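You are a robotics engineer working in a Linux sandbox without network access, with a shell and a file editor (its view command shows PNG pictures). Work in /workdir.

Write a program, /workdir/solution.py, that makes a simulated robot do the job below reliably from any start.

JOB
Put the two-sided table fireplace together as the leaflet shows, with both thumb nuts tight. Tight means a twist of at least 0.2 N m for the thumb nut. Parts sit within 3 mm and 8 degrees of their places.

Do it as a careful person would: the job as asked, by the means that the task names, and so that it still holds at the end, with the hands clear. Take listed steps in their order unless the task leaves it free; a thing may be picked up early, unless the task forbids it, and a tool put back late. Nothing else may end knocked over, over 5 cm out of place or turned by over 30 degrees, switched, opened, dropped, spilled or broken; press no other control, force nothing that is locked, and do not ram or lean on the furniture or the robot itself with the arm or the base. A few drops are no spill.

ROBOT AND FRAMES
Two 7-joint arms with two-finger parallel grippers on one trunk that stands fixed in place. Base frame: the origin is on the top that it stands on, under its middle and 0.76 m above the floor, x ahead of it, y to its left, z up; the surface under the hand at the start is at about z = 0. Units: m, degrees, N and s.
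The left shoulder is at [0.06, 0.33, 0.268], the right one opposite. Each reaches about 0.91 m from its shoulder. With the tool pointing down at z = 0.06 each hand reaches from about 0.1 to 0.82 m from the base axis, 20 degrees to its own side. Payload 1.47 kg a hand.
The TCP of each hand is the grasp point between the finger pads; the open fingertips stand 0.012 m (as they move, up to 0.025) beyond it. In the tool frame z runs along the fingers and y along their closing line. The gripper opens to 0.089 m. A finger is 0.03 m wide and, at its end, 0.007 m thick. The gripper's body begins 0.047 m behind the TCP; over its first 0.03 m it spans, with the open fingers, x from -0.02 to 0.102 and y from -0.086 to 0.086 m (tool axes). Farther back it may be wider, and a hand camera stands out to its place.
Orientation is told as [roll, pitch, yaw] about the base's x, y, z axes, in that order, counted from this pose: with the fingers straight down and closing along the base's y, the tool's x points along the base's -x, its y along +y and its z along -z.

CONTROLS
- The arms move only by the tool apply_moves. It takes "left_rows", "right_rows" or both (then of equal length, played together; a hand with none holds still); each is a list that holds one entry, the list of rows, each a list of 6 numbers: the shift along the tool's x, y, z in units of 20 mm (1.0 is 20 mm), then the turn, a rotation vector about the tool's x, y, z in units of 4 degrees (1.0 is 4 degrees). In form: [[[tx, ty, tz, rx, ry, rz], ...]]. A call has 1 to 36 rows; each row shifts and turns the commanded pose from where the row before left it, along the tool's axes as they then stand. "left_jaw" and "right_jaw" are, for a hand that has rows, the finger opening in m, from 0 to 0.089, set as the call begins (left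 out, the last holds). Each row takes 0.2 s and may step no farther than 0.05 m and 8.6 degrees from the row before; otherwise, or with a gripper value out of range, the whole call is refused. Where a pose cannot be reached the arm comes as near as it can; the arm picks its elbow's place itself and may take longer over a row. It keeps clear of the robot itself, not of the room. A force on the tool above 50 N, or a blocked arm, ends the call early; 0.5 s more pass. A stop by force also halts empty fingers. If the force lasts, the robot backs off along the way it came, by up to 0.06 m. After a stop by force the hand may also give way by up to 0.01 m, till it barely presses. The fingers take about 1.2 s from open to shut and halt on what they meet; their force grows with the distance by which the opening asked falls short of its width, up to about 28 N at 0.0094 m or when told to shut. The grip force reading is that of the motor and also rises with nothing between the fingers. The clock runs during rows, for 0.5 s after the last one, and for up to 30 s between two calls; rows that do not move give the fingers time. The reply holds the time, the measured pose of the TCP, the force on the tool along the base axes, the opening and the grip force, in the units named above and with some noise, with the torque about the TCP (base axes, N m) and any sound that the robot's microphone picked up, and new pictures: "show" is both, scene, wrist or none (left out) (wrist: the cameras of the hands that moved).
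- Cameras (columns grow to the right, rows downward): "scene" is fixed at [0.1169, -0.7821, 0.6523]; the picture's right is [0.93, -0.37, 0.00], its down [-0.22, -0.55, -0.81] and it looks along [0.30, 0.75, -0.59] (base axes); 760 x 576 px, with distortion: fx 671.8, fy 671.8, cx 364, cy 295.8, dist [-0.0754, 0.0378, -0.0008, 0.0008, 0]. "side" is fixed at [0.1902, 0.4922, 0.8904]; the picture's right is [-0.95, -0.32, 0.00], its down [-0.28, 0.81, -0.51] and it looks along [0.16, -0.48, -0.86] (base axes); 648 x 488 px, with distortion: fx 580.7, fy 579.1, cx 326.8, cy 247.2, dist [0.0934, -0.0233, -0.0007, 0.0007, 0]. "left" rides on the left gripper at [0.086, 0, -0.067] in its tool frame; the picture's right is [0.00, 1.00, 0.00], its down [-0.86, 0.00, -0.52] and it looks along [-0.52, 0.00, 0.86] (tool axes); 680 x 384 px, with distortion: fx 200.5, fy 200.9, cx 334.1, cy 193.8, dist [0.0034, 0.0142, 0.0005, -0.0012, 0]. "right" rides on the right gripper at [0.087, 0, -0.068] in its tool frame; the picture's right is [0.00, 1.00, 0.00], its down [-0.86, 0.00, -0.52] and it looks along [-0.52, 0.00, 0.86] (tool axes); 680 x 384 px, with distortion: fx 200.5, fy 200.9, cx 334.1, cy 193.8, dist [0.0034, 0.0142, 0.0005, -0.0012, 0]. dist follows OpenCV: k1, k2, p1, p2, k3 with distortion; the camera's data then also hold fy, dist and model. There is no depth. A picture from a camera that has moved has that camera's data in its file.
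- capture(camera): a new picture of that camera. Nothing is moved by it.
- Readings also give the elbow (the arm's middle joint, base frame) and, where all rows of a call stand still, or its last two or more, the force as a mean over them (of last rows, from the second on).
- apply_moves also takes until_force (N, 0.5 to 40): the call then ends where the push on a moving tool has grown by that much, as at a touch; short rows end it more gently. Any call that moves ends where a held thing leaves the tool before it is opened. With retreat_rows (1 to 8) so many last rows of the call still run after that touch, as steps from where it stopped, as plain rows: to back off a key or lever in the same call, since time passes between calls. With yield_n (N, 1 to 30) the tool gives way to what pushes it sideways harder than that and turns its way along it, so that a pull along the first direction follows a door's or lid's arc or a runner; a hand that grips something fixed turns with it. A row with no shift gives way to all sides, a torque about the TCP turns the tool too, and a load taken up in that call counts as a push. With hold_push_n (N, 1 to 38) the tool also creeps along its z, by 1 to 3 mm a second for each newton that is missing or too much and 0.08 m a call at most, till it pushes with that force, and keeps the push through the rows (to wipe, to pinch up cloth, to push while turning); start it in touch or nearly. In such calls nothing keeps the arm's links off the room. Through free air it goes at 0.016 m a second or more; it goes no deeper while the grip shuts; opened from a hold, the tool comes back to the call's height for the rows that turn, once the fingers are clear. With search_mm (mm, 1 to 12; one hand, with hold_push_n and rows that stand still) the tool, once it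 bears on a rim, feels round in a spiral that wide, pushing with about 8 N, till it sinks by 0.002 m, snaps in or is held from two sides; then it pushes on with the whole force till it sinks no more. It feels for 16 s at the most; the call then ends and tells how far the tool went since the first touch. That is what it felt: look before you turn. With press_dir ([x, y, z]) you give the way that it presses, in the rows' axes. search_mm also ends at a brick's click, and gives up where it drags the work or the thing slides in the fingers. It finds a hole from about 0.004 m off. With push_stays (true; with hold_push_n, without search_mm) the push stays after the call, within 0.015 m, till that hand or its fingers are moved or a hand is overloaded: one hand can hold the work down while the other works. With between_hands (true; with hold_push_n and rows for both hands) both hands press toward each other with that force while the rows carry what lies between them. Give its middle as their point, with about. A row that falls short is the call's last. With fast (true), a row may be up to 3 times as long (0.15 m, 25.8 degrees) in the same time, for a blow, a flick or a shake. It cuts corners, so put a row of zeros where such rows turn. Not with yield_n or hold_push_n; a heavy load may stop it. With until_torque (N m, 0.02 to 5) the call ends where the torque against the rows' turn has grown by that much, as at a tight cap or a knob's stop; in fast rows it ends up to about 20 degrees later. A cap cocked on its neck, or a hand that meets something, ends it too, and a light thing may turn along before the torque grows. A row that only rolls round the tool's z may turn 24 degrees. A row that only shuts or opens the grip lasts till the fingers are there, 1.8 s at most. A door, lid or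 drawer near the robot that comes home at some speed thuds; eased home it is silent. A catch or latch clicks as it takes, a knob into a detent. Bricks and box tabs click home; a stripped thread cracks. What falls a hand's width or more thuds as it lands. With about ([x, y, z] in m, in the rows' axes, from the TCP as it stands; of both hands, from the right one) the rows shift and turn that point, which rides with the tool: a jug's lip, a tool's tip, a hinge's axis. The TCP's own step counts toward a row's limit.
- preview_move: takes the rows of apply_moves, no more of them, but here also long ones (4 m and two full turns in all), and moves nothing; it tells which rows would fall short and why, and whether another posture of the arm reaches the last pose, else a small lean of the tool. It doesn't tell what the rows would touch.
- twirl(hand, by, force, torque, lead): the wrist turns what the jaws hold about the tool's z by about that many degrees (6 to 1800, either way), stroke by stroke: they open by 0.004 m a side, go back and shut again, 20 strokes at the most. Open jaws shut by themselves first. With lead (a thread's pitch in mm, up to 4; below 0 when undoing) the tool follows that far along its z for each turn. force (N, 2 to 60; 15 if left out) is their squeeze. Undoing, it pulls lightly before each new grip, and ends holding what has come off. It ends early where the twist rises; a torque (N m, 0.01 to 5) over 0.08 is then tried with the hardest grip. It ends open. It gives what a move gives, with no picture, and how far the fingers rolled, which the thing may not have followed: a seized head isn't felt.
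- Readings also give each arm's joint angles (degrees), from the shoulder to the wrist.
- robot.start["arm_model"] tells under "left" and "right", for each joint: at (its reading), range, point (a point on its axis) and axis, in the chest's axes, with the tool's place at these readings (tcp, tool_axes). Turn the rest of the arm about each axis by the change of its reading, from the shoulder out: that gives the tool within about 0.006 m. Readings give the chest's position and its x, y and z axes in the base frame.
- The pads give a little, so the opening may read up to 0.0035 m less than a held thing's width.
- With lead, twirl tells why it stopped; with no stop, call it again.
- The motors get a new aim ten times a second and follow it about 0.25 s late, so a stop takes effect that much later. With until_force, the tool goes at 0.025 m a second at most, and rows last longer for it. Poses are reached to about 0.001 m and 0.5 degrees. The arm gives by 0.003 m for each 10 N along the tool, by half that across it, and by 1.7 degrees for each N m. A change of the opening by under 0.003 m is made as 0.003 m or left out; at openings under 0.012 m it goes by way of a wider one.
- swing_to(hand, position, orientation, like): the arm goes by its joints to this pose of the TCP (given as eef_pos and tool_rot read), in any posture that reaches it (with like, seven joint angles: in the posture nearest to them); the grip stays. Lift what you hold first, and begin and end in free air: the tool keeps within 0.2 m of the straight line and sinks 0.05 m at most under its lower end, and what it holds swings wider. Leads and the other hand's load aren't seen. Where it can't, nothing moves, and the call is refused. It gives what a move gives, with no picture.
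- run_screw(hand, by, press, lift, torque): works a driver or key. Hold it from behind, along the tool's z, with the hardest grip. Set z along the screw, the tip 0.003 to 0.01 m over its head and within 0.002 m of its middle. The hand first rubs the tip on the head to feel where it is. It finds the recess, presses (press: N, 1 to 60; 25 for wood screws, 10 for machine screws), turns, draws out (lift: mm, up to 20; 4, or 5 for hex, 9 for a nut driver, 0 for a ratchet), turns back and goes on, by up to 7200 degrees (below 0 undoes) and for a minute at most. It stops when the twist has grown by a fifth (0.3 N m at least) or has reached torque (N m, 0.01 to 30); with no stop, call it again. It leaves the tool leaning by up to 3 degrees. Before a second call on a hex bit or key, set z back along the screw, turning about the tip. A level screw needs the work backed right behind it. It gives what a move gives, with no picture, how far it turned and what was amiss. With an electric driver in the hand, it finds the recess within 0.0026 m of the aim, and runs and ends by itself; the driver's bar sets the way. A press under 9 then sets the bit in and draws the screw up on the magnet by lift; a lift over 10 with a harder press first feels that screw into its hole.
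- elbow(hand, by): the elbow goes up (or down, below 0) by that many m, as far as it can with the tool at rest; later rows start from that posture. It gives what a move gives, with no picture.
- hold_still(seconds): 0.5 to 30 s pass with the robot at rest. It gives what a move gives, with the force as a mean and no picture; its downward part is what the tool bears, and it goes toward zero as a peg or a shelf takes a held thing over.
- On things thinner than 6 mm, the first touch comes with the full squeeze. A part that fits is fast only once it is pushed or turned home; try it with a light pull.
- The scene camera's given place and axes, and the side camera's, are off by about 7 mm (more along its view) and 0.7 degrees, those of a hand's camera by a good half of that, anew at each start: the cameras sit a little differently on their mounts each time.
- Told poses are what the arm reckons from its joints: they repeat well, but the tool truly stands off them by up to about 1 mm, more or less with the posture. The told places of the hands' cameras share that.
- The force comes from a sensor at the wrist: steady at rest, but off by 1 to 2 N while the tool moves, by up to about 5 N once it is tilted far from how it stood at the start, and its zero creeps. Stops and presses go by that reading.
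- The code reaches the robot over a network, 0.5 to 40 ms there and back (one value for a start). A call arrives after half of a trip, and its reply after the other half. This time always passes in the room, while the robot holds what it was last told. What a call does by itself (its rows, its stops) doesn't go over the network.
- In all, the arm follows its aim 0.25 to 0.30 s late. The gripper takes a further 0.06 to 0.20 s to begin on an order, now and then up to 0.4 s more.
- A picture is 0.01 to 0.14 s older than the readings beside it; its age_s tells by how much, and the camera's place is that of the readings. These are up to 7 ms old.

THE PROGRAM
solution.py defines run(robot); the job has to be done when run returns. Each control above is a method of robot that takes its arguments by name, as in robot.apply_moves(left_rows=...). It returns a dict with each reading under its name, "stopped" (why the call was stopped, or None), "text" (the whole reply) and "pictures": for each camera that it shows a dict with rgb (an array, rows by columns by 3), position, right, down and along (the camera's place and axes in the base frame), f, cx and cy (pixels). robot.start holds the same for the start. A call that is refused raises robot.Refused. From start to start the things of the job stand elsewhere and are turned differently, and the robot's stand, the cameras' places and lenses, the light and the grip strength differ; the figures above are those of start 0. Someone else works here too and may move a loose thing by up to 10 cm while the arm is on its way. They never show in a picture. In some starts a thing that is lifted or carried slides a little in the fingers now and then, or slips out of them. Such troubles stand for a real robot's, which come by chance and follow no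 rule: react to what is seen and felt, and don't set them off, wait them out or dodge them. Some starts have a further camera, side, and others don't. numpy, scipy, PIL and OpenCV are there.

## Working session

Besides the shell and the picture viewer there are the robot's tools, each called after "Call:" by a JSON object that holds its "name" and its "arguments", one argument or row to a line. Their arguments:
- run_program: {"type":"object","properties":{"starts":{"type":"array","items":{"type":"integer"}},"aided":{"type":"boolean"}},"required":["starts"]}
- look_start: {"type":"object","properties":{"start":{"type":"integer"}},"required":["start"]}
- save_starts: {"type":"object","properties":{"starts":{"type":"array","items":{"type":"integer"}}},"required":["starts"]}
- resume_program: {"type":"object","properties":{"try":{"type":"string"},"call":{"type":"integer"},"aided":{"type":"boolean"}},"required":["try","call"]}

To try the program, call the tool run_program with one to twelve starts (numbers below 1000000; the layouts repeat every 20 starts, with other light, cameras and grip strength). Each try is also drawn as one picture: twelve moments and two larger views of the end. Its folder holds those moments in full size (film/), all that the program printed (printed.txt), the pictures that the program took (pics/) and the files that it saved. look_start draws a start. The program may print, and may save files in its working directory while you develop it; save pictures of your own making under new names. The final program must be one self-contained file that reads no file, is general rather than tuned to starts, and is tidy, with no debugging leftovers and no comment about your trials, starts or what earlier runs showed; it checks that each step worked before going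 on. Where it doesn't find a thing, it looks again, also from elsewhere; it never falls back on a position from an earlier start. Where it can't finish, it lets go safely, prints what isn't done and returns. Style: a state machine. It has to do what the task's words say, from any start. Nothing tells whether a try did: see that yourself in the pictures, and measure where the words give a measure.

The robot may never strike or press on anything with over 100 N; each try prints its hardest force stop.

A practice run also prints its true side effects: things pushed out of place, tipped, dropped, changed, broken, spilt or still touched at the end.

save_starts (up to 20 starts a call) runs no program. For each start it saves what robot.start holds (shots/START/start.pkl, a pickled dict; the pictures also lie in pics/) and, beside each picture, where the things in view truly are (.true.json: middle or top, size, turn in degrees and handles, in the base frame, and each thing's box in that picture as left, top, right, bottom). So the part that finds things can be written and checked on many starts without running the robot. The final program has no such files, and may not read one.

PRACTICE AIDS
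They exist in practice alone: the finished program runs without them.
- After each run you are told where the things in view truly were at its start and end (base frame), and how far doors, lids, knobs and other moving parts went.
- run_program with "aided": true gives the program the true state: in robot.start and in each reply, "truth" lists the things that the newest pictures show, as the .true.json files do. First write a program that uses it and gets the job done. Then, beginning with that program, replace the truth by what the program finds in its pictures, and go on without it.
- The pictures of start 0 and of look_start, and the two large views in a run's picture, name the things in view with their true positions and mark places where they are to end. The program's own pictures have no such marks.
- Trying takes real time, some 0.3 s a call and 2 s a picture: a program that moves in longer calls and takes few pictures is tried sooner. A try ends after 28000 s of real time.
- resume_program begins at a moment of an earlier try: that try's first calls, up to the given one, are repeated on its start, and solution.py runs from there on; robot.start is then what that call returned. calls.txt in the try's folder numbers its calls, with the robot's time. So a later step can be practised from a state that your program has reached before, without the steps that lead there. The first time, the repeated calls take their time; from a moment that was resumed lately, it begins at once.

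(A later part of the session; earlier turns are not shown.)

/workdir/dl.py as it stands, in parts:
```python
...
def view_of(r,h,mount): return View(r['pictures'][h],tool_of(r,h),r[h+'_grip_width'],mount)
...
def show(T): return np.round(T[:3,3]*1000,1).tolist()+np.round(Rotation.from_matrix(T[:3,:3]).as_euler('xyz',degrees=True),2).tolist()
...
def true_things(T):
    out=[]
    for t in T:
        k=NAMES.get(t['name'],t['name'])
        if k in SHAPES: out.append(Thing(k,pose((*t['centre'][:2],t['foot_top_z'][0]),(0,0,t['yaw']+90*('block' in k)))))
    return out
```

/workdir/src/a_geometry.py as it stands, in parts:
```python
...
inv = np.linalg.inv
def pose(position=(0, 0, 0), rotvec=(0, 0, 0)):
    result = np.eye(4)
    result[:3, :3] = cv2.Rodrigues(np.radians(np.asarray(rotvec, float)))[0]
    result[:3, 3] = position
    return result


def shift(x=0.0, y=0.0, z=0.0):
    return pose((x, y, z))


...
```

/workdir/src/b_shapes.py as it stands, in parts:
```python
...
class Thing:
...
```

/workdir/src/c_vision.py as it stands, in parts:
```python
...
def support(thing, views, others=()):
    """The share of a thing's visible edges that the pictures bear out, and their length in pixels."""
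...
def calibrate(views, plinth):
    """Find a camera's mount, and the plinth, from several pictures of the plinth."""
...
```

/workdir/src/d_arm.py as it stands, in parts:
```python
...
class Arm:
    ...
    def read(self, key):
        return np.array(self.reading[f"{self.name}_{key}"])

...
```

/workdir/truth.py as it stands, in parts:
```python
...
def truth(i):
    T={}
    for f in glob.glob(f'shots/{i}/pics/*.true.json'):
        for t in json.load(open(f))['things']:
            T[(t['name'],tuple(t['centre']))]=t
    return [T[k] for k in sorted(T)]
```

```bash
cd /workdir && cat src/a_geometry.py src/b_shapes.py
```

```text
"""Put the two-sided table fireplace together as its leaflet shows.

Everything is found with the hand cameras, by fitting edge models of the parts to their pictures.
A state machine takes each part through: choose, pick, align, insert, release and verify.
Lengths are in metres, angles in degrees, poses are 4 x 4 matrices in the base frame.
"""
import itertools
from collections import namedtuple

import cv2
import numpy as np
from scipy.spatial.transform import Rotation

# ---------------------------------------------------------------------------------------------
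# Poses
# ---------------------------------------------------------------------------------------------

X, Y, Z = np.eye(3)
DOWN = np.diag([-1.0, 1.0, -1.0, 1.0])
inv = np.linalg.inv


def pose(position=(0, 0, 0), rotvec=(0, 0, 0)):
    result = np.eye(4)
    result[:3, :3] = cv2.Rodrigues(np.radians(np.asarray(rotvec, float)))[0]
    result[:3, 3] = position
    return result


def shift(x=0.0, y=0.0, z=0.0):
    return pose((x, y, z))


def turn(x=0.0, y=0.0, z=0.0):
    return pose(rotvec=(x, y, z))


def rotvec_of(frame):
    return Rotation.from_matrix(frame[:3, :3]).as_rotvec(degrees=True)


def yaw_of(frame):
    return np.degrees(np.arctan2(frame[1, 0], frame[0, 0]))


def lean_of(frame):
    return np.degrees(np.arccos(np.clip(frame[2, 2], -1, 1)))


def upright(frame, z=None):
    """The same place and yaw, standing level."""
    return pose((frame[0, 3], frame[1, 3], frame[2, 3] if z is None else z), (0, 0, yaw_of(frame)))


def at_height(frame, z):
    return shift(z=z - frame[2, 3]) @ frame


def apply(frame, points):
    return np.asarray(points) @ frame[:3, :3].T + frame[:3, 3]


def unit(vectors):
    return vectors / (np.linalg.norm(vectors, axis=-1, keepdims=True) + 1e-12)


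def wrap(angle, period=360.0):
    return (angle + period / 2) % period - period / 2


def distance(a, b):
    return np.linalg.norm(a[:3, 3] - b[:3, 3])


def box_gap(points, boxes):
    """Signed distance from each point to the nearest of some boxes, given as (low, high) corners."""
    over = np.maximum(boxes[:, 0] - points[:, None], points[:, None] - boxes[:, 1])
    return (np.linalg.norm(np.maximum(over, 0), axis=2) + np.minimum(over.max(2), 0)).min(1)


def hidden_by(points, eye, boxes):
    """Which points have one of the boxes between them and the eye."""
    ray = (eye - points)[:, None] + 1e-12
    near, far = (boxes[:, 0] - points[:, None]) / ray, (boxes[:, 1] - points[:, None]) / ray
    enter, leave = np.minimum(near, far).max(2), np.maximum(near, far).min(2)
    return (np.maximum(enter, 0) < np.minimum(leave, 1)).any(1)


def grown(boxes, margin):
    return boxes + np.array([-margin, margin])[:, None]


# ---------------------------------------------------------------------------------------------
# The parts. Each has its origin under its middle and its x along its length.
# ---------------------------------------------------------------------------------------------

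TRAY_FLOOR = 0.005
PLINTH_TOP = 0.036
POST_X = 0.1
POST_TOP = 0.1425
STUD_TOP = 0.155
POCKET_FLOOR = 0.018
SLOT_Y = 0.04
SLOT_FLOOR = 0.022
BLOCK_HEIGHT = 0.036
BURNER_TOP = 0.03
PIN_X = 0.024
PIN_TOP = 0.06
LOG_HEIGHT = 0.0178
PANE_HEIGHT = 0.121
HOOD_PLATE = 0.003
HOOD_HEIGHT = 0.048
NUT_HEIGHT = 0.016

Edges = namedtuple("Edges", "point tangent dark length")


def rectangle(half_x, half_y, z, x=0.0, y=0.0):
    return np.array([(x + a * half_x, y + b * half_y, z) for a, b in ((1, 1), (-1, 1), (-1, -1), (1, -1))])


def circle(radius, z, x=0.0, count=12):
    angle = np.arange(count) * 2 * np.pi / count
    reach = radius / np.cos(np.pi / count)
    return np.stack([x + reach * np.cos(angle), reach * np.sin(angle), np.full(count, z)], 1)


def sides(corners):
    return zip(corners, np.roll(corners, -1, 0))


class Shape:
    """The edges by which a thing is seen, and the boxes by which it hides and blocks others."""

    def __init__(self, plane, period=180, spacing=0.003):
        self.plane, self.period, self.spacing = plane, period, spacing
        self.samples = np.zeros((0, 18))
        self.boxes = np.zeros((0, 2, 3))
        self.rods = []

    def line(self, a, b, faces=(Z, Z), dark=(0, 0, 0), weight=1.0, rim=False, key=False):
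        """An edge between two faces. A rim shows only as outline; key edges lead the search."""
        a, b = np.asarray(a, float), np.asarray(b, float)
        length = np.linalg.norm(b - a)
        count = max(1, round(length / self.spacing))
        rest = np.concatenate([unit(b - a), *faces, dark, [weight * length / count, rim, key]])
        points = a + np.outer((np.arange(count) + 0.5) / count, b - a)
        self.samples = np.vstack([self.samples, np.hstack([points, np.tile(rest, (count, 1))])])

    def hole(self, corners, weight=1.0, dark=1, key=True):
        for a, b in sides(corners):
            self.line(a, b, dark=dark * unit(np.cross(Z, b - a)), weight=weight, key=key)

    def prism(self, corners, height, weight=1.0, foot=0.5, dark=0, rim=False, key=False):
        """An upright prism below the given top corners."""
        outward = [unit(np.cross(b - a, Z)) for a, b in sides(corners)]
        for i, (a, b) in enumerate(sides(corners)):
            inside = -dark * outward[i]
            self.line(a, b, (Z, outward[i]), inside, weight, rim, key)
            if foot:
                self.line(a - height * Z, b - height * Z, (-Z, outward[i]), inside, foot * weight, True)
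            if len(corners) == 4:
                self.line(a, a - height * Z, (outward[i - 1], outward[i]), weight=0.7 * weight, rim=True)

    def box(self, half_x, half_y, low, high, x=0.0, y=0.0):
        corners = [(x - half_x, y - half_y, low), (x + half_x, y + half_y, high)]
        self.boxes = np.vstack([self.boxes, [corners]])

    def rod(self, x, radius, low, high, weight=1.0):
        self.rods.append((x, radius, low, high, weight))

    def edges(self, eye):
        """The edges that face an eye, in the shape's own frame."""
        s = self.samples
        sight = unit(eye - s[:, :3])
        first, second = (sight * s[:, 6:9]).sum(1), (sight * s[:, 9:12]).sum(1)
        shown = (np.maximum(first, second) > 0.1) & ((np.minimum(first, second) < 0) | (s[:, 16] == 0))
        crease = (np.minimum(first, second) > 0) & ((s[:, 6:9] * s[:, 9:12]).sum(1) < 0.99)
        rows = [np.hstack([s[:, :6], s[:, 12:15] * ~crease[:, None], s[:, 15:16]])[shown]]
        for x, radius, low, high, weight in self.rods:
            across = unit(np.cross(eye - x * X, Z))
            heights = np.arange(low, high, 0.002)
            for side in (radius, -radius):
                points = x * X + side * across + np.outer(heights, Z)
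                rows.append(np.hstack([points, np.tile([*Z, 0, 0, 0, 0.002 * weight], (len(heights), 1))]))
        rows = np.vstack(rows)
        rows = rows[~hidden_by(rows[:, :3] + 0.003 * unit(eye - rows[:, :3]), eye, grown(self.boxes, -0.0003))]
        return Edges(rows[:, :3], rows[:, 3:6], rows[:, 6:9], rows[:, 9])


def plinth_shape():
    shape = Shape(PLINTH_TOP, spacing=0.004)
    shape.prism(rectangle(0.13, 0.06, PLINTH_TOP), PLINTH_TOP, weight=0.6, foot=0, key=True)
    shape.box(0.13, 0.06, 0, PLINTH_TOP)
    shape.hole(rectangle(0.056, 0.018, PLINTH_TOP), weight=0.6)
    for side in (1, -1):
        shape.hole(rectangle(0.071, 0.003, PLINTH_TOP, y=side * SLOT_Y))
        shape.prism(rectangle(0.0058, 0.0058, POST_TOP, side * POST_X), POST_TOP - PLINTH_TOP - 0.01, foot=0)
        shape.box(0.0058, 0.0058, PLINTH_TOP, POST_TOP, side * POST_X)
        shape.rod(side * POST_X, 0.003, POST_TOP + 0.003, STUD_TOP - 0.002)
        shape.box(0.002, 0.002, POST_TOP, STUD_TOP, side * POST_X)
    return shape


def tray_shape():
    shape = Shape(0.008, spacing=0.008)
    shape.hole(rectangle(0.16, 0.105, 0.008))
    shape.box(0.165, 0.11, 0, TRAY_FLOOR)
    for side in (1, -1):
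        shape.box(0.0025, 0.11, 0, 0.011, x=side * 0.1625)
        shape.box(0.165, 0.0025, 0, 0.011, y=side * 0.1075)
    return shape


def rack_shape():
    shape = Shape(0.018, spacing=0.004)
    shape.prism(rectangle(0.078, 0.033, 0.018), 0.018, foot=0, key=True)
    shape.box(0.078, 0.033, 0, 0.018)
    for side in (1, -1):
        shape.hole(rectangle(0.071, 0.003, 0.018, y=side * 0.021))
    return shape


def block_shape():
    shape = Shape(BLOCK_HEIGHT)
    shape.prism(rectangle(0.0279, 0.0199, BLOCK_HEIGHT), BLOCK_HEIGHT, key=True)
    shape.hole(rectangle(0.0067, 0.0067, BLOCK_HEIGHT), weight=3)
    shape.box(0.028, 0.02, 0, BLOCK_HEIGHT)
    return shape


def burner_shape():
    shape = Shape(BURNER_TOP)
    shape.prism(rectangle(0.0549, 0.017, BURNER_TOP), BURNER_TOP, foot=0.3, key=True)
    shape.box(0.055, 0.017, 0, BURNER_TOP)
    for side in (1, -1):
        shape.hole(rectangle(0.0464, 0.001, BURNER_TOP, y=side * 0.0136))
        shape.rod(side * PIN_X, 0.002, BURNER_TOP + 0.003, PIN_TOP - 0.002)
        shape.box(0.0015, 0.0015, BURNER_TOP, PIN_TOP, side * PIN_X)
    return shape


def log_shape(half, dark):
    shape = Shape(LOG_HEIGHT / 2)
    ring = np.array([(0, 0.0102 * np.cos(a), LOG_HEIGHT / 2 + 0.0102 * np.sin(a)) for a in np.arange(6) * np.pi / 3])
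    outward = [unit((a + b) / 2 - LOG_HEIGHT / 2 * Z) for a, b in sides(ring)]
    for i, (a, b) in enumerate(sides(ring)):
        inside = -dark * unit(outward[i - 1] + outward[i])
        shape.line(a - half * X, a + half * X, (outward[i - 1], outward[i]), inside, rim=True, key=i % 3 == 0)
        for end in (X, -X):
            shape.line(a + half * end, b + half * end, (outward[i], end), weight=1.5, rim=True, key=i in (0, 1, 2))
    for side in (1, -1):
        shape.hole(circle(0.0029, LOG_HEIGHT, side * PIN_X), weight=4, key=False)
    shape.box(half, 0.005, 0, LOG_HEIGHT)
    shape.box(half, 0.0095, 0.008, 0.0098)
    return shape


def pane_shape():
    shape = Shape(PANE_HEIGHT - 0.003)
    shape.prism(rectangle(0.07, 0.003, PANE_HEIGHT), 0.008, foot=1, dark=1, rim=True, key=True)
    shape.box(0.07, 0.003, PANE_HEIGHT - 0.008, PANE_HEIGHT)
    return shape


def hood_shape():
    shape = Shape(HOOD_PLATE, spacing=0.004)
    shape.prism(rectangle(0.122, 0.047, HOOD_PLATE), HOOD_PLATE, foot=1, dark=1, rim=True, key=True)
    shape.prism(rectangle(0.018, 0.018, HOOD_HEIGHT), 0.02, weight=0.6, foot=0)
    shape.box(0.122, 0.047, 0, HOOD_PLATE)
    shape.box(0.036, 0.029, 0, 0.016)
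    shape.box(0.018, 0.018, 0, HOOD_HEIGHT)
    for side in (1, -1):
        shape.hole(circle(0.0035, HOOD_PLATE, side * POST_X), weight=2, dark=0, key=False)
    return shape


def nut_shape():
    shape = Shape(NUT_HEIGHT, period=0)
    shape.prism(circle(0.0125, NUT_HEIGHT - 0.0006, count=24), NUT_HEIGHT - 0.0012, rim=True, key=True)
    shape.hole(circle(0.0033, NUT_HEIGHT), weight=3)
    shape.rod(0, 0.013, 0.002, NUT_HEIGHT - 0.001)
    shape.box(0.009, 0.009, 0, NUT_HEIGHT)
    return shape


SHAPES = {
    "plinth": plinth_shape(),
    "tray": tray_shape(),
    "rack": rack_shape(),
    "burner": burner_shape(),
    "brown log": log_shape(0.05, 1),
    "white log": log_shape(0.038, 0),
    "sandstone block": block_shape(),
    "slate block": block_shape(),
    "glass pane": pane_shape(),
    "hood": hood_shape(),
    "thumb nut": nut_shape(),
}


class Thing:
    def __init__(self, kind, frame):
        self.kind, self.shape, self.pose = kind, SHAPES[kind], frame


def tip_depth(opening):
    """How far the fingertips stand beyond the TCP: the fingers swing on parallel links."""
    return np.sqrt(0.055 ** 2 - (opening / 2 - 0.009) ** 2) - 0.0302


def hand_boxes(opening):
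    """The gripper with its camera, in the tool frame."""
    tip, pad = tip_depth(opening), opening / 2
    boxes = [((-0.023, -0.05, -0.06), (0.023, 0.05, -0.047)), ((-0.029, -0.052, -0.085), (0.029, 0.052, -0.06)),
             ((-0.04, -0.052, -0.2), (0.04, 0.052, -0.085)), ((-0.06, -0.03, -0.125), (-0.03, 0.03, -0.08)),
             ((0.078, -0.02, -0.1), (0.11, 0.02, -0.062)), ((0.035, -0.008, -0.13), (0.08, 0.008, -0.092))]
    for thick, back, front in ((0.008, 0.012, 0), (0.011, 0.038, 0.012), (0.024, 0.05, 0.038), (0.042, 0.1, 0.05)):
        boxes.append(((-0.016, pad, tip - back), (0.016, pad + thick, tip - front)))
        boxes.append(((-0.016, -pad - thick, tip - back), (0.016, -pad, tip - front)))
    return np.array(boxes)
```

```bash
cd /workdir && cat src/c_vision.py src/d_arm.py
```

```text
# ---------------------------------------------------------------------------------------------
# Seeing
# ---------------------------------------------------------------------------------------------

Match = namedtuple("Match", "point pixel normal weight found")


class View:
    """One picture of a hand camera. The mount is the camera's pose within its told frame."""

    def __init__(self, picture, tool, opening, mount):
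        self.tool, self.opening, self.mount = tool, opening, mount
        self.told = np.eye(4)
        axes = np.stack([picture["right"], picture["down"], picture["along"]], 1)
        self.told[:3, :3] = Rotation.from_matrix(axes).as_matrix()
        self.told[:3, 3] = picture["position"]
        self.focal = np.array([picture["f"], picture.get("fy", picture["f"])])
        self.centre = np.array([picture["cx"], picture["cy"]])
        self.lens = np.asarray(picture.get("dist", np.zeros(5)), float)
        self.rgb = cv2.GaussianBlur(picture["rgb"].astype(np.float32), (0, 0), 0.6)
        self.size = np.array(self.rgb.shape[1::-1])
        self.slopes = [cv2.Scharr(self.rgb, -1, 1 - i, i, scale=1 / 32) for i in (0, 1)]

    @property
    def camera(self):
        return self.told @ self.mount

    def project(self, points):
        local = apply(inv(self.camera), points)
        depth = np.maximum(local[..., 2], 1e-3)
        x, y = np.clip(local[..., 0] / depth, -3, 3), np.clip(local[..., 1] / depth, -3, 3)
        k1, k2, p1, p2, k3 = self.lens
        r = x * x + y * y
        scale = 1 + r * (k1 + r * (k2 + r * k3))
        bent = [x * scale + 2 * p1 * x * y + p2 * (r + 2 * x * x), y * scale + p1 * (r + 2 * y * y) + 2 * p2 * x * y]
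        return np.stack(bent, -1) * self.focal + self.centre

    def clear(self, points, blockers=()):
        """Which points are in the picture, with neither the hand nor a blocker before them."""
        pixels = self.project(points)
        eye = self.camera[:3, 3]
        shown = ((pixels > 4) & (pixels < self.size - 5)).all(1)
        hand = hand_boxes(self.opening)
        solids = [(self.tool, grown(hand[hand[:, 0, 0] < 0], 0.0015))]
        solids += [(thing.pose, grown(thing.shape.boxes, 0.001)) for thing in blockers]
        lifted = points + 0.003 * unit(eye - points)
        for frame, boxes in solids:
            back = inv(frame)
            shown &= ~hidden_by(apply(back, lifted), apply(back, eye), boxes)
        return shown

    def colours(self, points):
        return sample(self.rgb, self.project(points)[None])[0]

    def edges(self, thing, others):
        """The visible edges of a thing: points, their pixels, image directions, dark sides and weights."""
        edges = thing.shape.edges(apply(inv(thing.pose), self.camera[:3, 3]))
        blockers = [other for other in others if other is not thing and other.kind != "tray"]
        shown = self.clear(apply(thing.pose, edges.point), blockers)
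        point, tangent, dark, length = (field[shown] for field in edges)
        pixel = self.project(apply(thing.pose, point))
        along = (self.project(apply(thing.pose, point + 1e-4 * tangent)) - pixel) / 1e-4
        normal = unit(along)[:, ::-1] * (1, -1)
        side = np.sign(((self.project(apply(thing.pose, point + 1e-4 * dark)) - pixel) * normal).sum(1))
        return point, pixel, normal, side, length * np.linalg.norm(along, axis=1)

    def contrast(self, pixels, normal, side):
        """How clear an edge lies at pixels (edge points by tries by 2), from 0 to 1, and its raw slope."""
        tangent = normal[:, None, ::-1] * (1, -1)
        du, dv = (sum(sample(s, pixels + k * tangent) for k in (-1, 0, 1)) / 3 for s in self.slopes)
        nu, nv = normal[:, 0, None, None], normal[:, 1, None, None]
        across, along = du * nu + dv * nv, dv * nu - du * nv
        slope = np.sqrt((across ** 2).mean(2))
        strength = np.maximum(slope ** 2 - 2 * (along ** 2).mean(2), 0)
        strength *= across.sum(2) * side[:, None] <= 0
        floor = 0.8 + 0.012 * sample(self.rgb, pixels).mean(2)
        return strength / (strength + floor ** 2), slope

    def match(self, thing, others, reach):
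        """For each visible edge point, the nearest clear edge of the picture within reach (pixels)."""
        point, pixel, normal, side, weight = self.edges(thing, others)
        if not len(point):
            return Match(point, pixel, normal, weight, weight)
        steps = np.arange(-np.ceil(reach) - 1, np.ceil(reach) + 1.1, 0.5)
        clear, slope = self.contrast(pixel[:, None] + normal[:, None] * steps[:, None], normal, side)
        peak = (slope[:, 2:-2] > slope[:, 1:-3]) & (slope[:, 2:-2] >= slope[:, 3:-1])
        merit = peak * clear[:, 2:-2] * slope[:, 2:-2] ** 0.3 * np.exp(-(steps[2:-2] / reach) ** 2)
        rows, best = np.arange(len(point)), merit.argmax(1) + 2
        before, top, after = (slope[rows, best + k] for k in (-2, 0, 2))
        offset = steps[best] + np.clip(0.5 * (before - after) / np.minimum(before - 2 * top + after, -1e-6), -0.5, 0.5)
        found = clear[rows, best] * (merit.max(1) > 0)
        return Match(point, pixel + normal * offset[:, None], normal, weight, found)

    def misses(self, thing, match):
        return ((self.project(apply(thing.pose, match.point)) - match.pixel) * match.normal).sum(1)


def sample(image, pixels):
    pixels = pixels.astype(np.float32)
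    return cv2.remap(image, pixels[..., 0], pixels[..., 1], cv2.INTER_LINEAR, borderMode=cv2.BORDER_REPLICATE)


def support(thing, views, others=()):
    """The share of a thing's visible edges that the pictures bear out, and their length in pixels."""
    borne = total = 0.0
    for view in views:
        match = view.match(thing, others, 1.5)
        borne += (match.weight * match.found * np.exp(-(view.misses(thing, match) / 1.2) ** 2)).sum()
        total += match.weight.sum()
    return borne / (total + 10), total


def linearise(view, thing, match, reach):
    """Weighted misses of a match, and their change with a step of the thing and of the camera."""
    points = apply(thing.pose, match.point)
    pixels = view.project(points)
    push = np.stack([((view.project(points + 1e-5 * axis) - pixels) * match.normal).sum(1) for axis in (X, Y, Z)], 1)
    push /= 1e-5
    miss = ((pixels - match.pixel) * match.normal).sum(1)
    weight = np.sqrt(match.weight * match.found / (1 + (miss / (0.3 * reach)) ** 2) ** 2)

    def change(frame):
        moment = np.radians(np.cross(points - frame[:3, 3], push))
        return np.hstack([push @ frame[:3, :3], moment @ frame[:3, :3]]) * weight[:, None]

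    return miss * weight, change(thing.pose), -change(view.camera)


def departure(start, frame):
    step = inv(start) @ frame
    return np.concatenate([step[:3, 3], rotvec_of(step)])


def fit(thing, views, others, slack, reaches=(3, 2, 1.5, 1.5), prior=None):
    """Move a thing onto its edges. The slack is how far it may leave the prior: x, y, z and turns."""
    prior = thing.pose if prior is None else prior
    stiffness = 1 / np.asarray(slack, float) ** 2
    for reach in reaches:
        matches = [(view, view.match(thing, others, reach)) for view in views]
        for _ in range(2):
            normal, right = np.diag(stiffness), stiffness * departure(prior, thing.pose)
            for view, match in matches:
                miss, change, _ = linearise(view, thing, match, reach)
                normal, right = normal + change.T @ change, right + change.T @ miss
            step = -np.linalg.solve(normal, right)
            thing.pose = thing.pose @ pose(step[:3], step[3:])


def nudge(thing, view, others, steps):
    """Try the thing at many small steps (poses in its own frame) and leave it where its edges fit best."""
    point, _, normal, side, weight = view.edges(thing, others)
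    if len(point) < 10:
        return
    keep = slice(None, None, 1 + len(point) // 120)
    tries = thing.pose @ steps
    points = np.einsum("tij,pj->pti", tries[:, :3, :3], point[keep]) + tries[:, :3, 3]
    clear, slope = view.contrast(view.project(points), normal[keep], side[keep])
    thing.pose = tries[(weight[keep] @ (clear * np.minimum(slope, 20) ** 0.3)).argmax()]


def grid(x=(0,), y=(0,), z=(0,), roll=(0,), pitch=(0,), yaw=(0,)):
    return np.array([pose(v[:3], v[3:]) for v in itertools.product(x, y, z, roll, pitch, yaw)])


def span(half, count):
    return np.linspace(-half, half, count)


LEVEL = (0.02, 0.02, 0.0003, 0.1, 0.1, 20)
FREE = (0.02, 0.02, 0.01, 1.0, 1.0, 20)
AROUND = grid(x=span(0.006, 9), y=span(0.006, 9), yaw=span(3, 3))


def candidates(view, kind, floor, count):
    """Likely level poses of a kind of thing: its key edges, matched over a top view of the picture."""
    shape = SHAPES[kind]
    keys = shape.samples[shape.samples[:, 17] > 0]
    radius = np.linalg.norm(keys[:, :2], axis=1).max()
    cell = 0.003 if radius > 0.1 else 0.0015
    eye, height = view.camera[:3, 3], floor + shape.plane
    reach = 1.2 * (eye[2] - height)
    middle = eye[:2] + 0.35 * reach * unit(view.camera[:2, 2])
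    xs, ys = (np.arange(c - reach, c + reach, cell) for c in middle)
    ground = np.stack([*np.meshgrid(xs, ys), np.full((len(ys), len(xs)), height)], -1)
    top = np.log(sample(view.rgb, view.project(ground)) + 25)
    coarse = ground[::4, ::4]
    shown = view.clear(coarse.reshape(-1, 3)).reshape(coarse.shape[:2]).astype(np.float32)
    shown = cv2.resize(shown, top.shape[1::-1], interpolation=cv2.INTER_NEAREST)
    dx, dy = (cv2.Scharr(top, -1, 1 - i, i, scale=1 / 32) for i in (0, 1))
    scale = shown / ((dx ** 2 + dy ** 2).mean(2) + 0.02 ** 2)
    maps = [(dx ** 2 - dy ** 2).mean(2) * scale, 2 * (dx * dy).mean(2) * scale]
    maps += [-d.mean(2) * np.sqrt(scale) for d in (dx, dy)]
    maps = cv2.GaussianBlur(np.stack(maps, -1), (0, 0), 0.8)
    half = int(radius / cell) + 2
    maps = cv2.copyMakeBorder(maps, half, half, half, half, cv2.BORDER_CONSTANT)
    yaws = np.arange(0, max(shape.period, 1), np.degrees(2.2 * cell / radius))
    scores = []
    for yaw in yaws:
        spin = turn(z=yaw)
        column, row = np.round(apply(spin, keys[:, :3])[:, :2] / cell).astype(int).T + half
        (tx, ty), dark = apply(spin, keys[:, 3:6])[:, :2].T, apply(spin, keys[:, 12:15])[:, :2]
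        plain = ~dark.any(1)
        pattern = np.zeros((2 * half + 1, 2 * half + 1, 4), np.float32)
        values = np.column_stack([plain * (ty ** 2 - tx ** 2), plain * -2 * tx * ty, dark])
        np.add.at(pattern, (row, column), values * keys[:, 15:16] / keys[:, 15].sum())
        scores.append(cv2.matchTemplate(maps, pattern, cv2.TM_CCORR))
    best, which = np.max(scores, 0), np.argmax(scores, 0)
    rows, columns = np.nonzero((best >= cv2.dilate(best, np.ones((13, 13)))) & (best > 0.2))
    order = np.argsort(-best[rows, columns])[:count]
    return [pose((xs[c], ys[r], floor), (0, 0, yaws[which[r, c]])) for r, c in zip(rows[order], columns[order])]


def calibrate(views, plinth):
    """Find a camera's mount, and the plinth, from several pictures of the plinth."""
    for stage, reach in enumerate((2, 2, 1.5)):
        matches = []
        for view in views:
            seen = Thing("plinth", plinth.pose)
            if not stage:
                near = [p for p in candidates(view, "plinth", 0, 3) if distance(p, plinth.pose) < 0.04]
                if not near:
                    return False
                seen.pose = near[0] @ turn(z=180 * (near[0][:3, 0] @ plinth.pose[:3, 0] < 0))
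            fit(seen, [view], (), FREE, (3, 2, 2) if stage else (6, 5, 4, 3, 2, 2))
            matches.append(view.match(seen, (), reach))
        mount = views[0].mount
        slack = np.concatenate([LEVEL, [0.01] * 3, [1] * 3] + [[0.0002] * 3 + [0.04] * 3] * len(views))
        for width in (30, 10, 3, reach) if not stage else (reach, reach):
            normal, right = np.diag(1 / slack ** 2), np.zeros(len(slack))
            right[:6] = departure(upright(plinth.pose, 0), plinth.pose) / slack[:6] ** 2
            for i, (view, match) in enumerate(zip(views, matches)):
                miss, by_thing, by_camera = linearise(view, plinth, match, width)
                change = np.zeros((len(miss), len(slack)))
                change[:, :6], change[:, 6:12], change[:, 12 + 6 * i:18 + 6 * i] = by_thing, by_camera, by_camera
                normal, right = normal + change.T @ change, right + change.T @ miss
            step = -np.linalg.solve(normal, right)
            plinth.pose = plinth.pose @ pose(step[:3], step[3:6])
            mount[:] = mount @ pose(step[6:9], step[9:12])
    return min(support(plinth, [view])[0] for view in views) > 0.45


# ---------------------------------------------------------------------------------------------
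# Moving
# ---------------------------------------------------------------------------------------------

FULL_OPEN = 0.089
UPPER_ARM, FOREARM, WRIST_OFFSET, WRIST_DROP = 0.2977, 0.3512, 0.076, 0.2468


class Trouble(Exception):
    """A step did not work as planned."""


def hand_down(x, y, z, yaw):
    return pose((x, y, z), (0, 0, yaw)) @ DOWN


class Arm:
    """One arm with its gripper and camera. The aim is the pose that it was last told to take."""

    def __init__(self, robot, name):
        self.robot, self.name = robot, name
        self.side = 1 if name == "left" else -1
        self.reading = robot.start
        self.aim = self.tool
        self.mount = np.eye(4)
        model = robot.start["arm_model"][name]
        chest = np.eye(4)
        chest[:3, :3], chest[:3, 3] = np.transpose(robot.start["chest axes"]), robot.start["chest position"]
        self.rest, self.limits = np.array(model["at"]), np.array(model["range"])
        self.points = apply(chest, model["point"])
        self.axes = unit(np.array(model["axis"]) @ chest[:3, :3].T)
        self.home = np.eye(4)
        self.home[:3, :3], self.home[:3, 3] = np.transpose(model["tool_axes"]), model["tcp"]
        self.home = chest @ self.home

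    def read(self, key):
        return np.array(self.reading[f"{self.name}_{key}"])

    @property
    def tool(self):
        turned = Rotation.from_euler("xyz", self.read("tool_rot"), degrees=True)
        return pose(self.read("eef_pos"), turned.as_rotvec(degrees=True)) @ DOWN

    @property
    def opening(self):
        return float(self.read("grip_width"))

    def forward(self, joints):
        """The tool's pose, and a point on each joint's axis with that axis."""
        frame, points, axes = np.eye(4), [], []
        for point, axis, angle in zip(self.points, self.axes, joints - self.rest):
            points.append(apply(frame, point))
            axes.append(frame[:3, :3] @ axis)
            frame = frame @ pose(point, axis * angle) @ pose(-point)
        return frame @ self.home, np.array(points), np.array(axes)

    def posture(self, tool):
        """The joints that reach a pose with the elbow straight up and room to spare, or None."""
        wrist = tool[:3, 3] - WRIST_DROP * tool[:3, 2] - self.points[0]
        out, up = np.hypot(*wrist[:2]) - WRIST_OFFSET, wrist[2]
        stretch = np.hypot(out, up)
        if out < 0.1 or not 0.13 < stretch < UPPER_ARM + FOREARM - 0.015:
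            return None
        upper, fore = (np.degrees(np.arctan2(out, up) + sign * np.arccos((a * a + stretch ** 2 - b * b) / (2 * a * stretch)))
                       for sign, a, b in ((-1, UPPER_ARM, FOREARM), (1, FOREARM, UPPER_ARM)))
        bearing = np.degrees(np.arctan2(wrist[1], wrist[0]))
        roll = (self.side * (yaw_of(tool @ DOWN) - bearing)) % 360 - 180
        joints = np.array([-self.side * bearing, upper - 10.2, 0, fore - upper + 23, 0, 167.2 - fore, roll])
        for _ in range(12):
            reached, points, axes = self.forward(joints)
            miss = np.concatenate([tool[:3, 3] - reached[:3, 3], np.radians(rotvec_of(tool @ inv(reached)))])
            if np.abs(miss).max() < 5e-4:
                joints[6] = wrap(joints[6])
                spare = np.minimum(joints - self.limits[:, 0], self.limits[:, 1] - joints)
                return joints if (spare > (5, 5, 5, 2.5, 5, 5, 6)).all() and joints[5] > 8 else None
            change = np.hstack([np.cross(axes, reached[:3, 3] - points), axes]).T * (np.arange(7) != 2)
            joints = joints + np.clip(np.degrees(np.linalg.lstsq(change, miss, rcond=None)[0]), -20, 20)
        return None

    def call(self, control, **arguments):
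        try:
            self.reading = getattr(self.robot, control)(**arguments)
        except self.robot.Refused as refusal:
            raise Trouble(f"the {self.name} arm refused a move: {refusal}") from refusal
        return self.reading.get("stopped")

    def arrived(self, stopped):
        if stopped or distance(self.tool, self.aim) > 0.004:
            self.aim = self.tool
            raise Trouble(f"the {self.name} hand did not get where it was sent ({stopped})")

    def swing(self, tool):
        """Go through free air by the joints, ending with the elbow up."""
        joints = self.posture(tool)
        if joints is None:
            raise Trouble(f"a pose is out of the {self.name} arm's reach")
        angles = Rotation.from_matrix((tool @ DOWN)[:3, :3]).as_euler("xyz", degrees=True)
        stopped = self.call("swing_to", hand=self.name, position=tool[:3, 3].tolist(), orientation=angles.tolist(),
                            like=joints.tolist())
        self.aim = tool
        self.arrived(stopped)

    def send(self, goals, step=0.04, jaw=None, still=0, **options):
        """Play straight rows through the goals in one call; returns why it stopped early, or None."""
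        rows, start = [], self.aim
        for goal in goals:
            way, spin = goal[:3, 3] - start[:3, 3], rotvec_of(inv(start) @ goal)
            count = int(max(1, np.ceil(np.linalg.norm(way) / step), np.ceil(np.linalg.norm(spin) / 8)))
            for i in range(count):
                axes = (start @ pose(rotvec=spin * i / count))[:3, :3]
                rows.append([*(way @ axes / count / 0.02), *(spin / count / 4)])
            start = goal
        options[f"{self.name}_rows"] = [np.round(rows + [[0] * 6] * still, 6).tolist()]
        if jaw is not None:
            options[f"{self.name}_jaw"] = float(np.clip(jaw, 0, FULL_OPEN))
        stopped = self.call("apply_moves", **options)
        self.aim = start
        return stopped

    def move(self, *goals, **options):
        self.arrived(self.send(goals, **options))

    def feel(self, goal, force, step=0.004):
        """Move in a straight line until something resists; tells whether it did."""
        start = self.aim
        way = goal[:3, 3] - start[:3, 3]
        stopped = self.send([goal], max(step, np.linalg.norm(way) / 35), until_force=force)
        if stopped:
            done = (self.tool[:3, 3] - start[:3, 3]) @ way / (way @ way)
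            self.aim = pose((done - 1) * way) @ goal
        return bool(stopped)

    def grip(self, opening):
        self.move(self.aim, jaw=opening)

    def rise(self, z, **options):
        if self.aim[2, 3] < z - 0.002:
            self.move(at_height(self.aim, z), **options)

    def travel(self, tool, height):
        """Go up to a safe height, across, and down to a pose."""
        self.rise(height)
        above = at_height(tool, max(height, tool[2, 3]))
        self.swing(above)
        if above[2, 3] > tool[2, 3]:
            self.move(tool)

    def view(self, picture):
        return View(picture, self.tool, self.opening, self.mount)

    def look(self):
        return self.view(self.robot.capture(camera=self.name)["pictures"][self.name])
```

```bash
cd /workdir && cat x_survey.py dl.py truth.py mont.py
```

```text
def run(robot):
    import pickle
    arms=[Arm(robot,n) for n in('left','right')]
    best=[]
    for a in arms:
        v=a.view(robot.start['pictures'][a.name])
        for p in candidates(v,'plinth',0,3):
            t=Thing('plinth',p);fit(t,[v],(),FREE,(5,4,3,2,2));best.append((support(t,[v])[0],a.name,p))
    best.sort(key=lambda b:-b[0]);print([(round(b[0],2),b[1],b[2][:2,3].round(3)) for b in best])
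    px,py=best[0][2][:2,3];log=[]
    def park(a):
        az=np.arcsin(np.clip((py*a.side+0.53-0.33)/0.33,0,0.8))
        a.travel(hand_down(.06+.33*np.cos(az),a.side*(.33+.33*np.sin(az)),.42,90*a.side),.3)
    for a in arms:
        park(arms[1] if a is arms[0] else arms[0]);s=a.side
        for dx,dy,z,yaw in((-.06,-.05,.21,10),(0,-.1,.3,90),(-.04,.15,.26,90),(.08,.26,.26,180),(.07,.07,.21,180)):
            y=np.radians(yaw*s);a.travel(hand_down(px+dx+.086*np.cos(y),py+s*dy+.086*np.sin(y),z,yaw*s),.21)
            r=dict(a.reading);r['pictures']=robot.capture(camera=a.name)['pictures'];log.append((a.name,r))
    park(arms[1])
    pickle.dump(log,open('log.pkl','wb'))
"""dev: load src + overlay helpers"""
import glob,pickle,time,json,sys
for _f in sorted(glob.glob('/workdir/src/[a-w]_*.py')): exec(compile(open(_f).read(),_f,'exec'))
from mont import mont
np.set_printoptions(precision=2,suppress=True,linewidth=200)
def tool_of(r,h):
    T=np.eye(4);T[:3,:3]=Rotation.from_euler('xyz',r[h+'_tool_rot'],degrees=True).as_matrix();T=T@DOWN;T[:3,3]=r[h+'_eef_pos'];return T
def view_of(r,h,mount): return View(r['pictures'][h],tool_of(r,h),r[h+'_grip_width'],mount)
def draw(view,things,k=2,others=None,crop=None,gain=1.0):
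    im=cv2.resize(np.clip(view.rgb[:,:,::-1]*gain,0,255).astype('u1'),None,fx=k,fy=k,interpolation=cv2.INTER_CUBIC);px=[]
    for t in things:
        m=view.match(t,things if others is None else others,1.5);ok=m.found*np.exp(-(view.misses(t,m)/1.2)**2)
        for u,o in zip(view.project(apply(t.pose,m.point)),ok):
            px.append(u);cv2.circle(im,tuple(int(x) for x in np.round(((u+.5)*k-.5)*8)),8,(0,255,0) if o>.4 else (0,0,255),-1,cv2.LINE_AA,3)
    if crop and px:
        c=np.clip(((np.min(px,0)+np.max(px,0))/2*k).astype(int),crop//2,np.array(im.shape[1::-1])-crop//2);im=im[c[1]-crop//2:c[1]+crop//2,c[0]-crop//2:c[0]+crop//2]
    return im
def show(T): return np.round(T[:3,3]*1000,1).tolist()+np.round(Rotation.from_matrix(T[:3,:3]).as_euler('xyz',degrees=True),2).tolist()
NAMES={'fireplace plinth':'plinth','fireplace hood':'hood'}
def true_things(T):
    out=[]
    for t in T:
        k=NAMES.get(t['name'],t['name'])
        if k in SHAPES: out.append(Thing(k,pose((*t['centre'][:2],t['foot_top_z'][0]),(0,0,t['yaw']+90*('block' in k)))))
    return out
import json,pickle,glob
def truth(i):
    T={}
    for f in glob.glob(f'shots/{i}/pics/*.true.json'):
        for t in json.load(open(f))['things']:
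            T[(t['name'],tuple(t['centre']))]=t
    return [T[k] for k in sorted(T)]
import cv2, numpy as np, sys
def mont(files, cols, out, scale=1.0, labels=None):
    ims=[cv2.imread(f) if isinstance(f,str) else f for f in files]
    h=max(i.shape[0] for i in ims); w=max(i.shape[1] for i in ims)
    rows=(len(ims)+cols-1)//cols
    M=np.zeros((rows*h,cols*w,3),np.uint8)
    for k,i in enumerate(ims):
        i=i.copy()
        if labels: cv2.putText(i,str(labels[k]),(5,22),0,0.8,(0,255,255),2)
        M[k//cols*h:k//cols*h+i.shape[0],k%cols*w:k%cols*w+i.shape[1]]=i
    if scale!=1: M=cv2.resize(M,None,fx=scale,fy=scale,interpolation=cv2.INTER_AREA if scale<1 else cv2.INTER_CUBIC)
    cv2.imwrite(out,M)
```

View /workdir/start0/pics/000_scene.png

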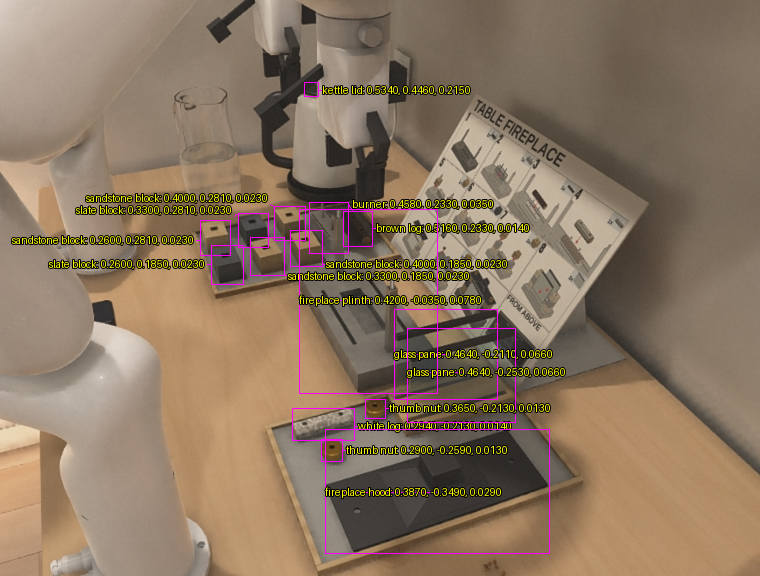

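```bash
cd /workdir && ls runs runs/004_start1 && python3 -c "
from truth import truth
for t in truth(1): print(t)
" | cut -c1-330
```

```text
runs:
002_start0
003_start0
004_start1
004_start10
004_start11
004_start12
004_start17
004_start5

runs/004_start1:
calls.txt
film
film.png
log.pkl
pics
printed.txt
solution.py
{'name': 'brown log', 'centre': [0.449, 0.174, 0.014], 'size': [0.1, 0.02, 0.018], 'yaw': -93.0, 'tilt': 0, 'foot_top_z': [0.005, 0.023], 'box': [309, 167, 359, 179]}
{'name': 'burner', 'centre': [0.391, 0.175, 0.035], 'size': [0.11, 0.034, 0.06], 'yaw': -89.0, 'tilt': 0, 'foot_top_z': [0.005, 0.065], 'box': [305, 136, 365, 159]}
{'name': 'fireplace hood', 'centre': [0.34, -0.405, 0.029], 'size': [0.244, 0.094, 0.048], 'yaw': 0.0, 'tilt': 0, 'foot_top_z': [0.005, 0.053], 'box': [-63, 19, 76, 175]}
{'name': 'fireplace plinth', 'centre': [0.37, -0.085, 0.078], 'size': [0.26, 0.12, 0.155], 'yaw': -90.0, 'tilt': 0, 'foot_top_z': [0.0, 0.155], 'box': [31, 90, 273, 168]}
{'name': 'glass pane', 'centre': [0.415, -0.307, 0.066], 'size': [0.14, 0.006, 0.121], 'yaw': 0.0, 'tilt': 2, 'foot_top_z': [0.005, 0.126], 'box': [-50, 110, 101, 222]}
{'name': 'glass pane', 'centre': [0.415, -0.265, 0.066], 'size': [0.14, 0.006, 0.121], 'yaw': 0.0, 'tilt': 2, 'foot_top_z': [0.005, 0.126], 'box': [-34, 111, 124, 222]}
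{'name': 'kettle lid', 'centre': [0.484, 0.396, 0.215], 'handles': [[0.5, 0.392, 0.238]], 'moves': 'turns', 'axis': [-0.26, -0.97, 0.0], 'pivot': [0.428, 0.411, 0.215], 'now': -0.0, 'shut_open': [0.0, 82.0], 'box': [459, 226, 558, 297]}
{'name': 'sandstone block', 'centre': [0.194, 0.225, 0.023], 'size': [0.04, 0.056, 0.036], 'yaw': -3.0, 'tilt': 0, 'foot_top_z': [0.005, 0.041], 'box': [350, 0, 397, 30]}
{'name': 'sandstone block', 'centre': [0.263, 0.128, 0.023], 'size': [0.04, 0.056, 0.036], 'yaw': 2.0, 'tilt': 0, 'foot_top_z': [0.005, 0.041], 'box': [284, 50, 325, 83]}
{'name': 'sandstone block', 'centre': [0.333, 0.127, 0.023], 'size': [0.04, 0.056, 0.036], 'yaw': -2.0, 'tilt': 0, 'foot_top_z': [0.005, 0.041], 'box': [289, 100, 325, 129]}
{'name': 'sandstone block', 'centre': [0.334, 0.223, 0.023], 'size': [0.04, 0.056, 0.036], 'yaw': 1.0, 'tilt': 0, 'foot_top_z': [0.005, 0.041], 'box': [346, 102, 382, 130]}
{'name': 'slate block', 'centre': [0.194, 0.152, 0.023], 'size': [0.04, 0.056, 0.036], 'yaw': 4.0, 'tilt': 0, 'foot_top_z': [0.005, 0.041], 'box': [297, 0, 341, 30]}
{'name': 'slate block', 'centre': [0.264, 0.205, 0.023], 'size': [0.04, 0.056, 0.036], 'yaw': -151.0, 'tilt': 0, 'foot_top_z': [0.005, 0.041], 'box': [334, 42, 378, 91]}
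{'name': 'thumb nut', 'centre': [0.258, -0.296, 0.013], 'size': [0.026, 0.026, 0.016], 'yaw': 1.0, 'tilt': 0, 'foot_top_z': [0.005, 0.021], 'box': [-16, 33, 28, 61]}
{'name': 'thumb nut', 'centre': [0.3, -0.307, 0.013], 'size': [0.026, 0.026, 0.016], 'yaw': 175.0, 'tilt': 0, 'foot_top_z': [0.005, 0.021], 'box': [8, 71, 46, 94]}
{'name': 'white log', 'centre': [0.169, -0.232, 0.009], 'size': [0.076, 0.02, 0.018], 'yaw': 39.0, 'tilt': 0, 'foot_top_z': [0.0, 0.018], 'box': [13, -22, 61, 5]}
```

```bash
cd /workdir && cat > t2.py <<'E'
exec(open('dl.py').read())
from truth import truth
out={}
for s in (1,5,10,12,17,11):
    L=pickle.load(open(f'runs/004_start{s}/log.pkl','rb'))
    TT=true_things(truth(s)); P=[t for t in TT if t.kind=='plinth'][0]
    for k,h in enumerate(('left','right')):
        m=np.eye(4); V=[view_of(r,h,m) for hh,r in L[5*k:5*k+5]]
        pl=Thing('plinth',P.pose@shift(.005,-.004))
        t0=time.time(); ok=calibrate([V[0],V[1],V[4]],pl)
        print(s,h,ok,round(time.time()-t0,1),'mount',show(m),'plinth err',show(inv(P.pose)@pl.pose),[round(support(pl,[v])[0],2) for v in V])
        out[s,h]=m.copy()
pickle.dump(out,open('v/mounts.pkl','wb'))
E
python3 t2.py
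```

```text
1 left True 2.7 mount [-0.2, 5.1, 0.3, -0.1, 0.11, -0.22] plinth err [-0.3, 0.0, -0.0, 0.03, -0.06, -0.19] [np.float64(0.77), np.float64(0.82), np.float64(0.58), np.float64(0.8), np.float64(0.8)]
1 right True 2.7 mount [-4.0, 3.6, -4.2, 0.07, -0.29, 0.49] plinth err [1.1, 0.6, -0.0, 0.05, -0.01, -0.08] [np.float64(0.81), np.float64(0.84), np.float64(0.61), np.float64(0.75), np.float64(0.83)]
5 left True 2.6 mount [5.6, 0.8, -8.4, 0.28, 0.12, -0.07] plinth err [0.8, -0.5, 0.0, -0.06, -0.0, -0.35] [np.float64(0.82), np.float64(0.86), np.float64(0.53), np.float64(0.46), np.float64(0.86)]
5 right True 2.6 mount [5.9, -0.3, -3.2, 0.21, 0.01, 0.72] plinth err [0.5, -0.2, 0.0, -0.01, 0.05, -0.56] [np.float64(0.8), np.float64(0.81), np.float64(0.14), np.float64(0.15), np.float64(0.82)]
10 left True 2.6 mount [-3.9, -3.1, -3.1, 0.46, 0.25, -0.74] plinth err [1.0, 0.5, 0.0, 0.15, -0.08, 0.41] [np.float64(0.83), np.float64(0.87), np.float64(0.42), np.float64(0.3), np.float64(0.86)]
10 right True 2.6 mount [-0.0, 0.4, -7.1, 0.26, 0.08, 0.13] plinth err [-0.0, -1.0, -0.0, 0.02, -0.04, 0.02] [np.float64(0.8), np.float64(0.84), np.float64(0.63), np.float64(0.77), np.float64(0.83)]
12 left True 2.7 mount [-3.5, -6.9, 7.6, -0.14, -0.26, -0.05] plinth err [0.2, -0.5, -0.0, -0.1, -0.03, -0.23] [np.float64(0.81), np.float64(0.84), np.float64(0.61), np.float64(0.67), np.float64(0.87)]
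12 right True 2.8 mount [2.9, 5.6, -12.4, -0.24, 0.1, -0.43] plinth err [-0.6, -1.0, 0.0, 0.03, -0.02, -0.18] [np.float64(0.82), np.float64(0.86), np.float64(0.5), np.float64(0.65), np.float64(0.85)]Traceback (most recent call last):
  File "/workdir/t2.py", line 6, in <module>
    TT=true_things(truth(s)); P=[t for t in TT if t.kind=='plinth'][0]
                                ~~~~~~~~~~~~~~~~~~~~~~~~~~~~~~~~~~~^^^
IndexError: list index out of range
```

```bash
cd /workdir && python3 -c "
from truth import truth
for s in range(20):
    T=truth(s); print(s,len(T),[ (t['centre'],t['yaw']) for t in T if 'plinth' in t['name']])
"; ls shots shots/17 shots/17/pics; cat runs/004_start17/printed.txt; cat runs/004_start11/printed.txt
```

```text
0 16 [([0.42, -0.035, 0.078], -90.0)]
1 16 [([0.37, -0.085, 0.078], -90.0)]
2 16 [([0.37, -0.035, 0.078], -90.0)]
3 16 []
4 16 []
5 16 [([0.42, -0.085, 0.078], -90.0)]
6 16 []
7 16 [([0.37, -0.035, 0.078], -90.0)]
8 16 [([0.42, -0.085, 0.078], -90.0)]
9 16 [([0.37, -0.035, 0.078], -90.0)]
10 16 [([0.42, 0.065, 0.078], -90.0)]
11 16 [([0.42, -0.085, 0.078], -90.0)]
12 16 [([0.42, -0.135, 0.078], -90.0)]
13 16 []
14 16 [([0.42, -0.035, 0.078], -90.0)]
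15 16 []
16 16 []
17 16 []
18 16 []
19 16 []
shots:
0
1
10
11
12
13
14
15
16
17
18
19
2
3
4
5
6
7
8
9

shots/17:
pics
start.pkl

shots/17/pics:
000_left.json
000_left.png
000_left.true.json
000_right.json
000_right.png
000_right.true.json
000_scene.json
000_scene.png
000_scene.true.json
000_side.json
000_side.png
000_side.true.json
[(np.float64(0.88), 'left', array([ 0.371, -0.038])), (np.float64(0.86), 'right', array([ 0.374, -0.035])), (np.float64(0.4), 'left', array([ 0.395, -0.038])), (np.float64(0.37), 'right', array([ 0.35 , -0.035])), (np.float64(0.36), 'right', array([ 0.359, -0.341])), (np.float64(0.35), 'left', array([ 0.395, -0.002]))]
[(np.float64(0.81), 'right', array([ 0.417, -0.085])), (np.float64(0.78), 'left', array([ 0.422, -0.086])), (np.float64(0.44), 'right', array([ 0.417, -0.133])), (np.float64(0.4), 'right', array([ 0.39 , -0.085])), (np.float64(0.37), 'left', array([0.485, 0.175])), (np.float64(0.36), 'left', array([ 0.395, -0.086]))]
```

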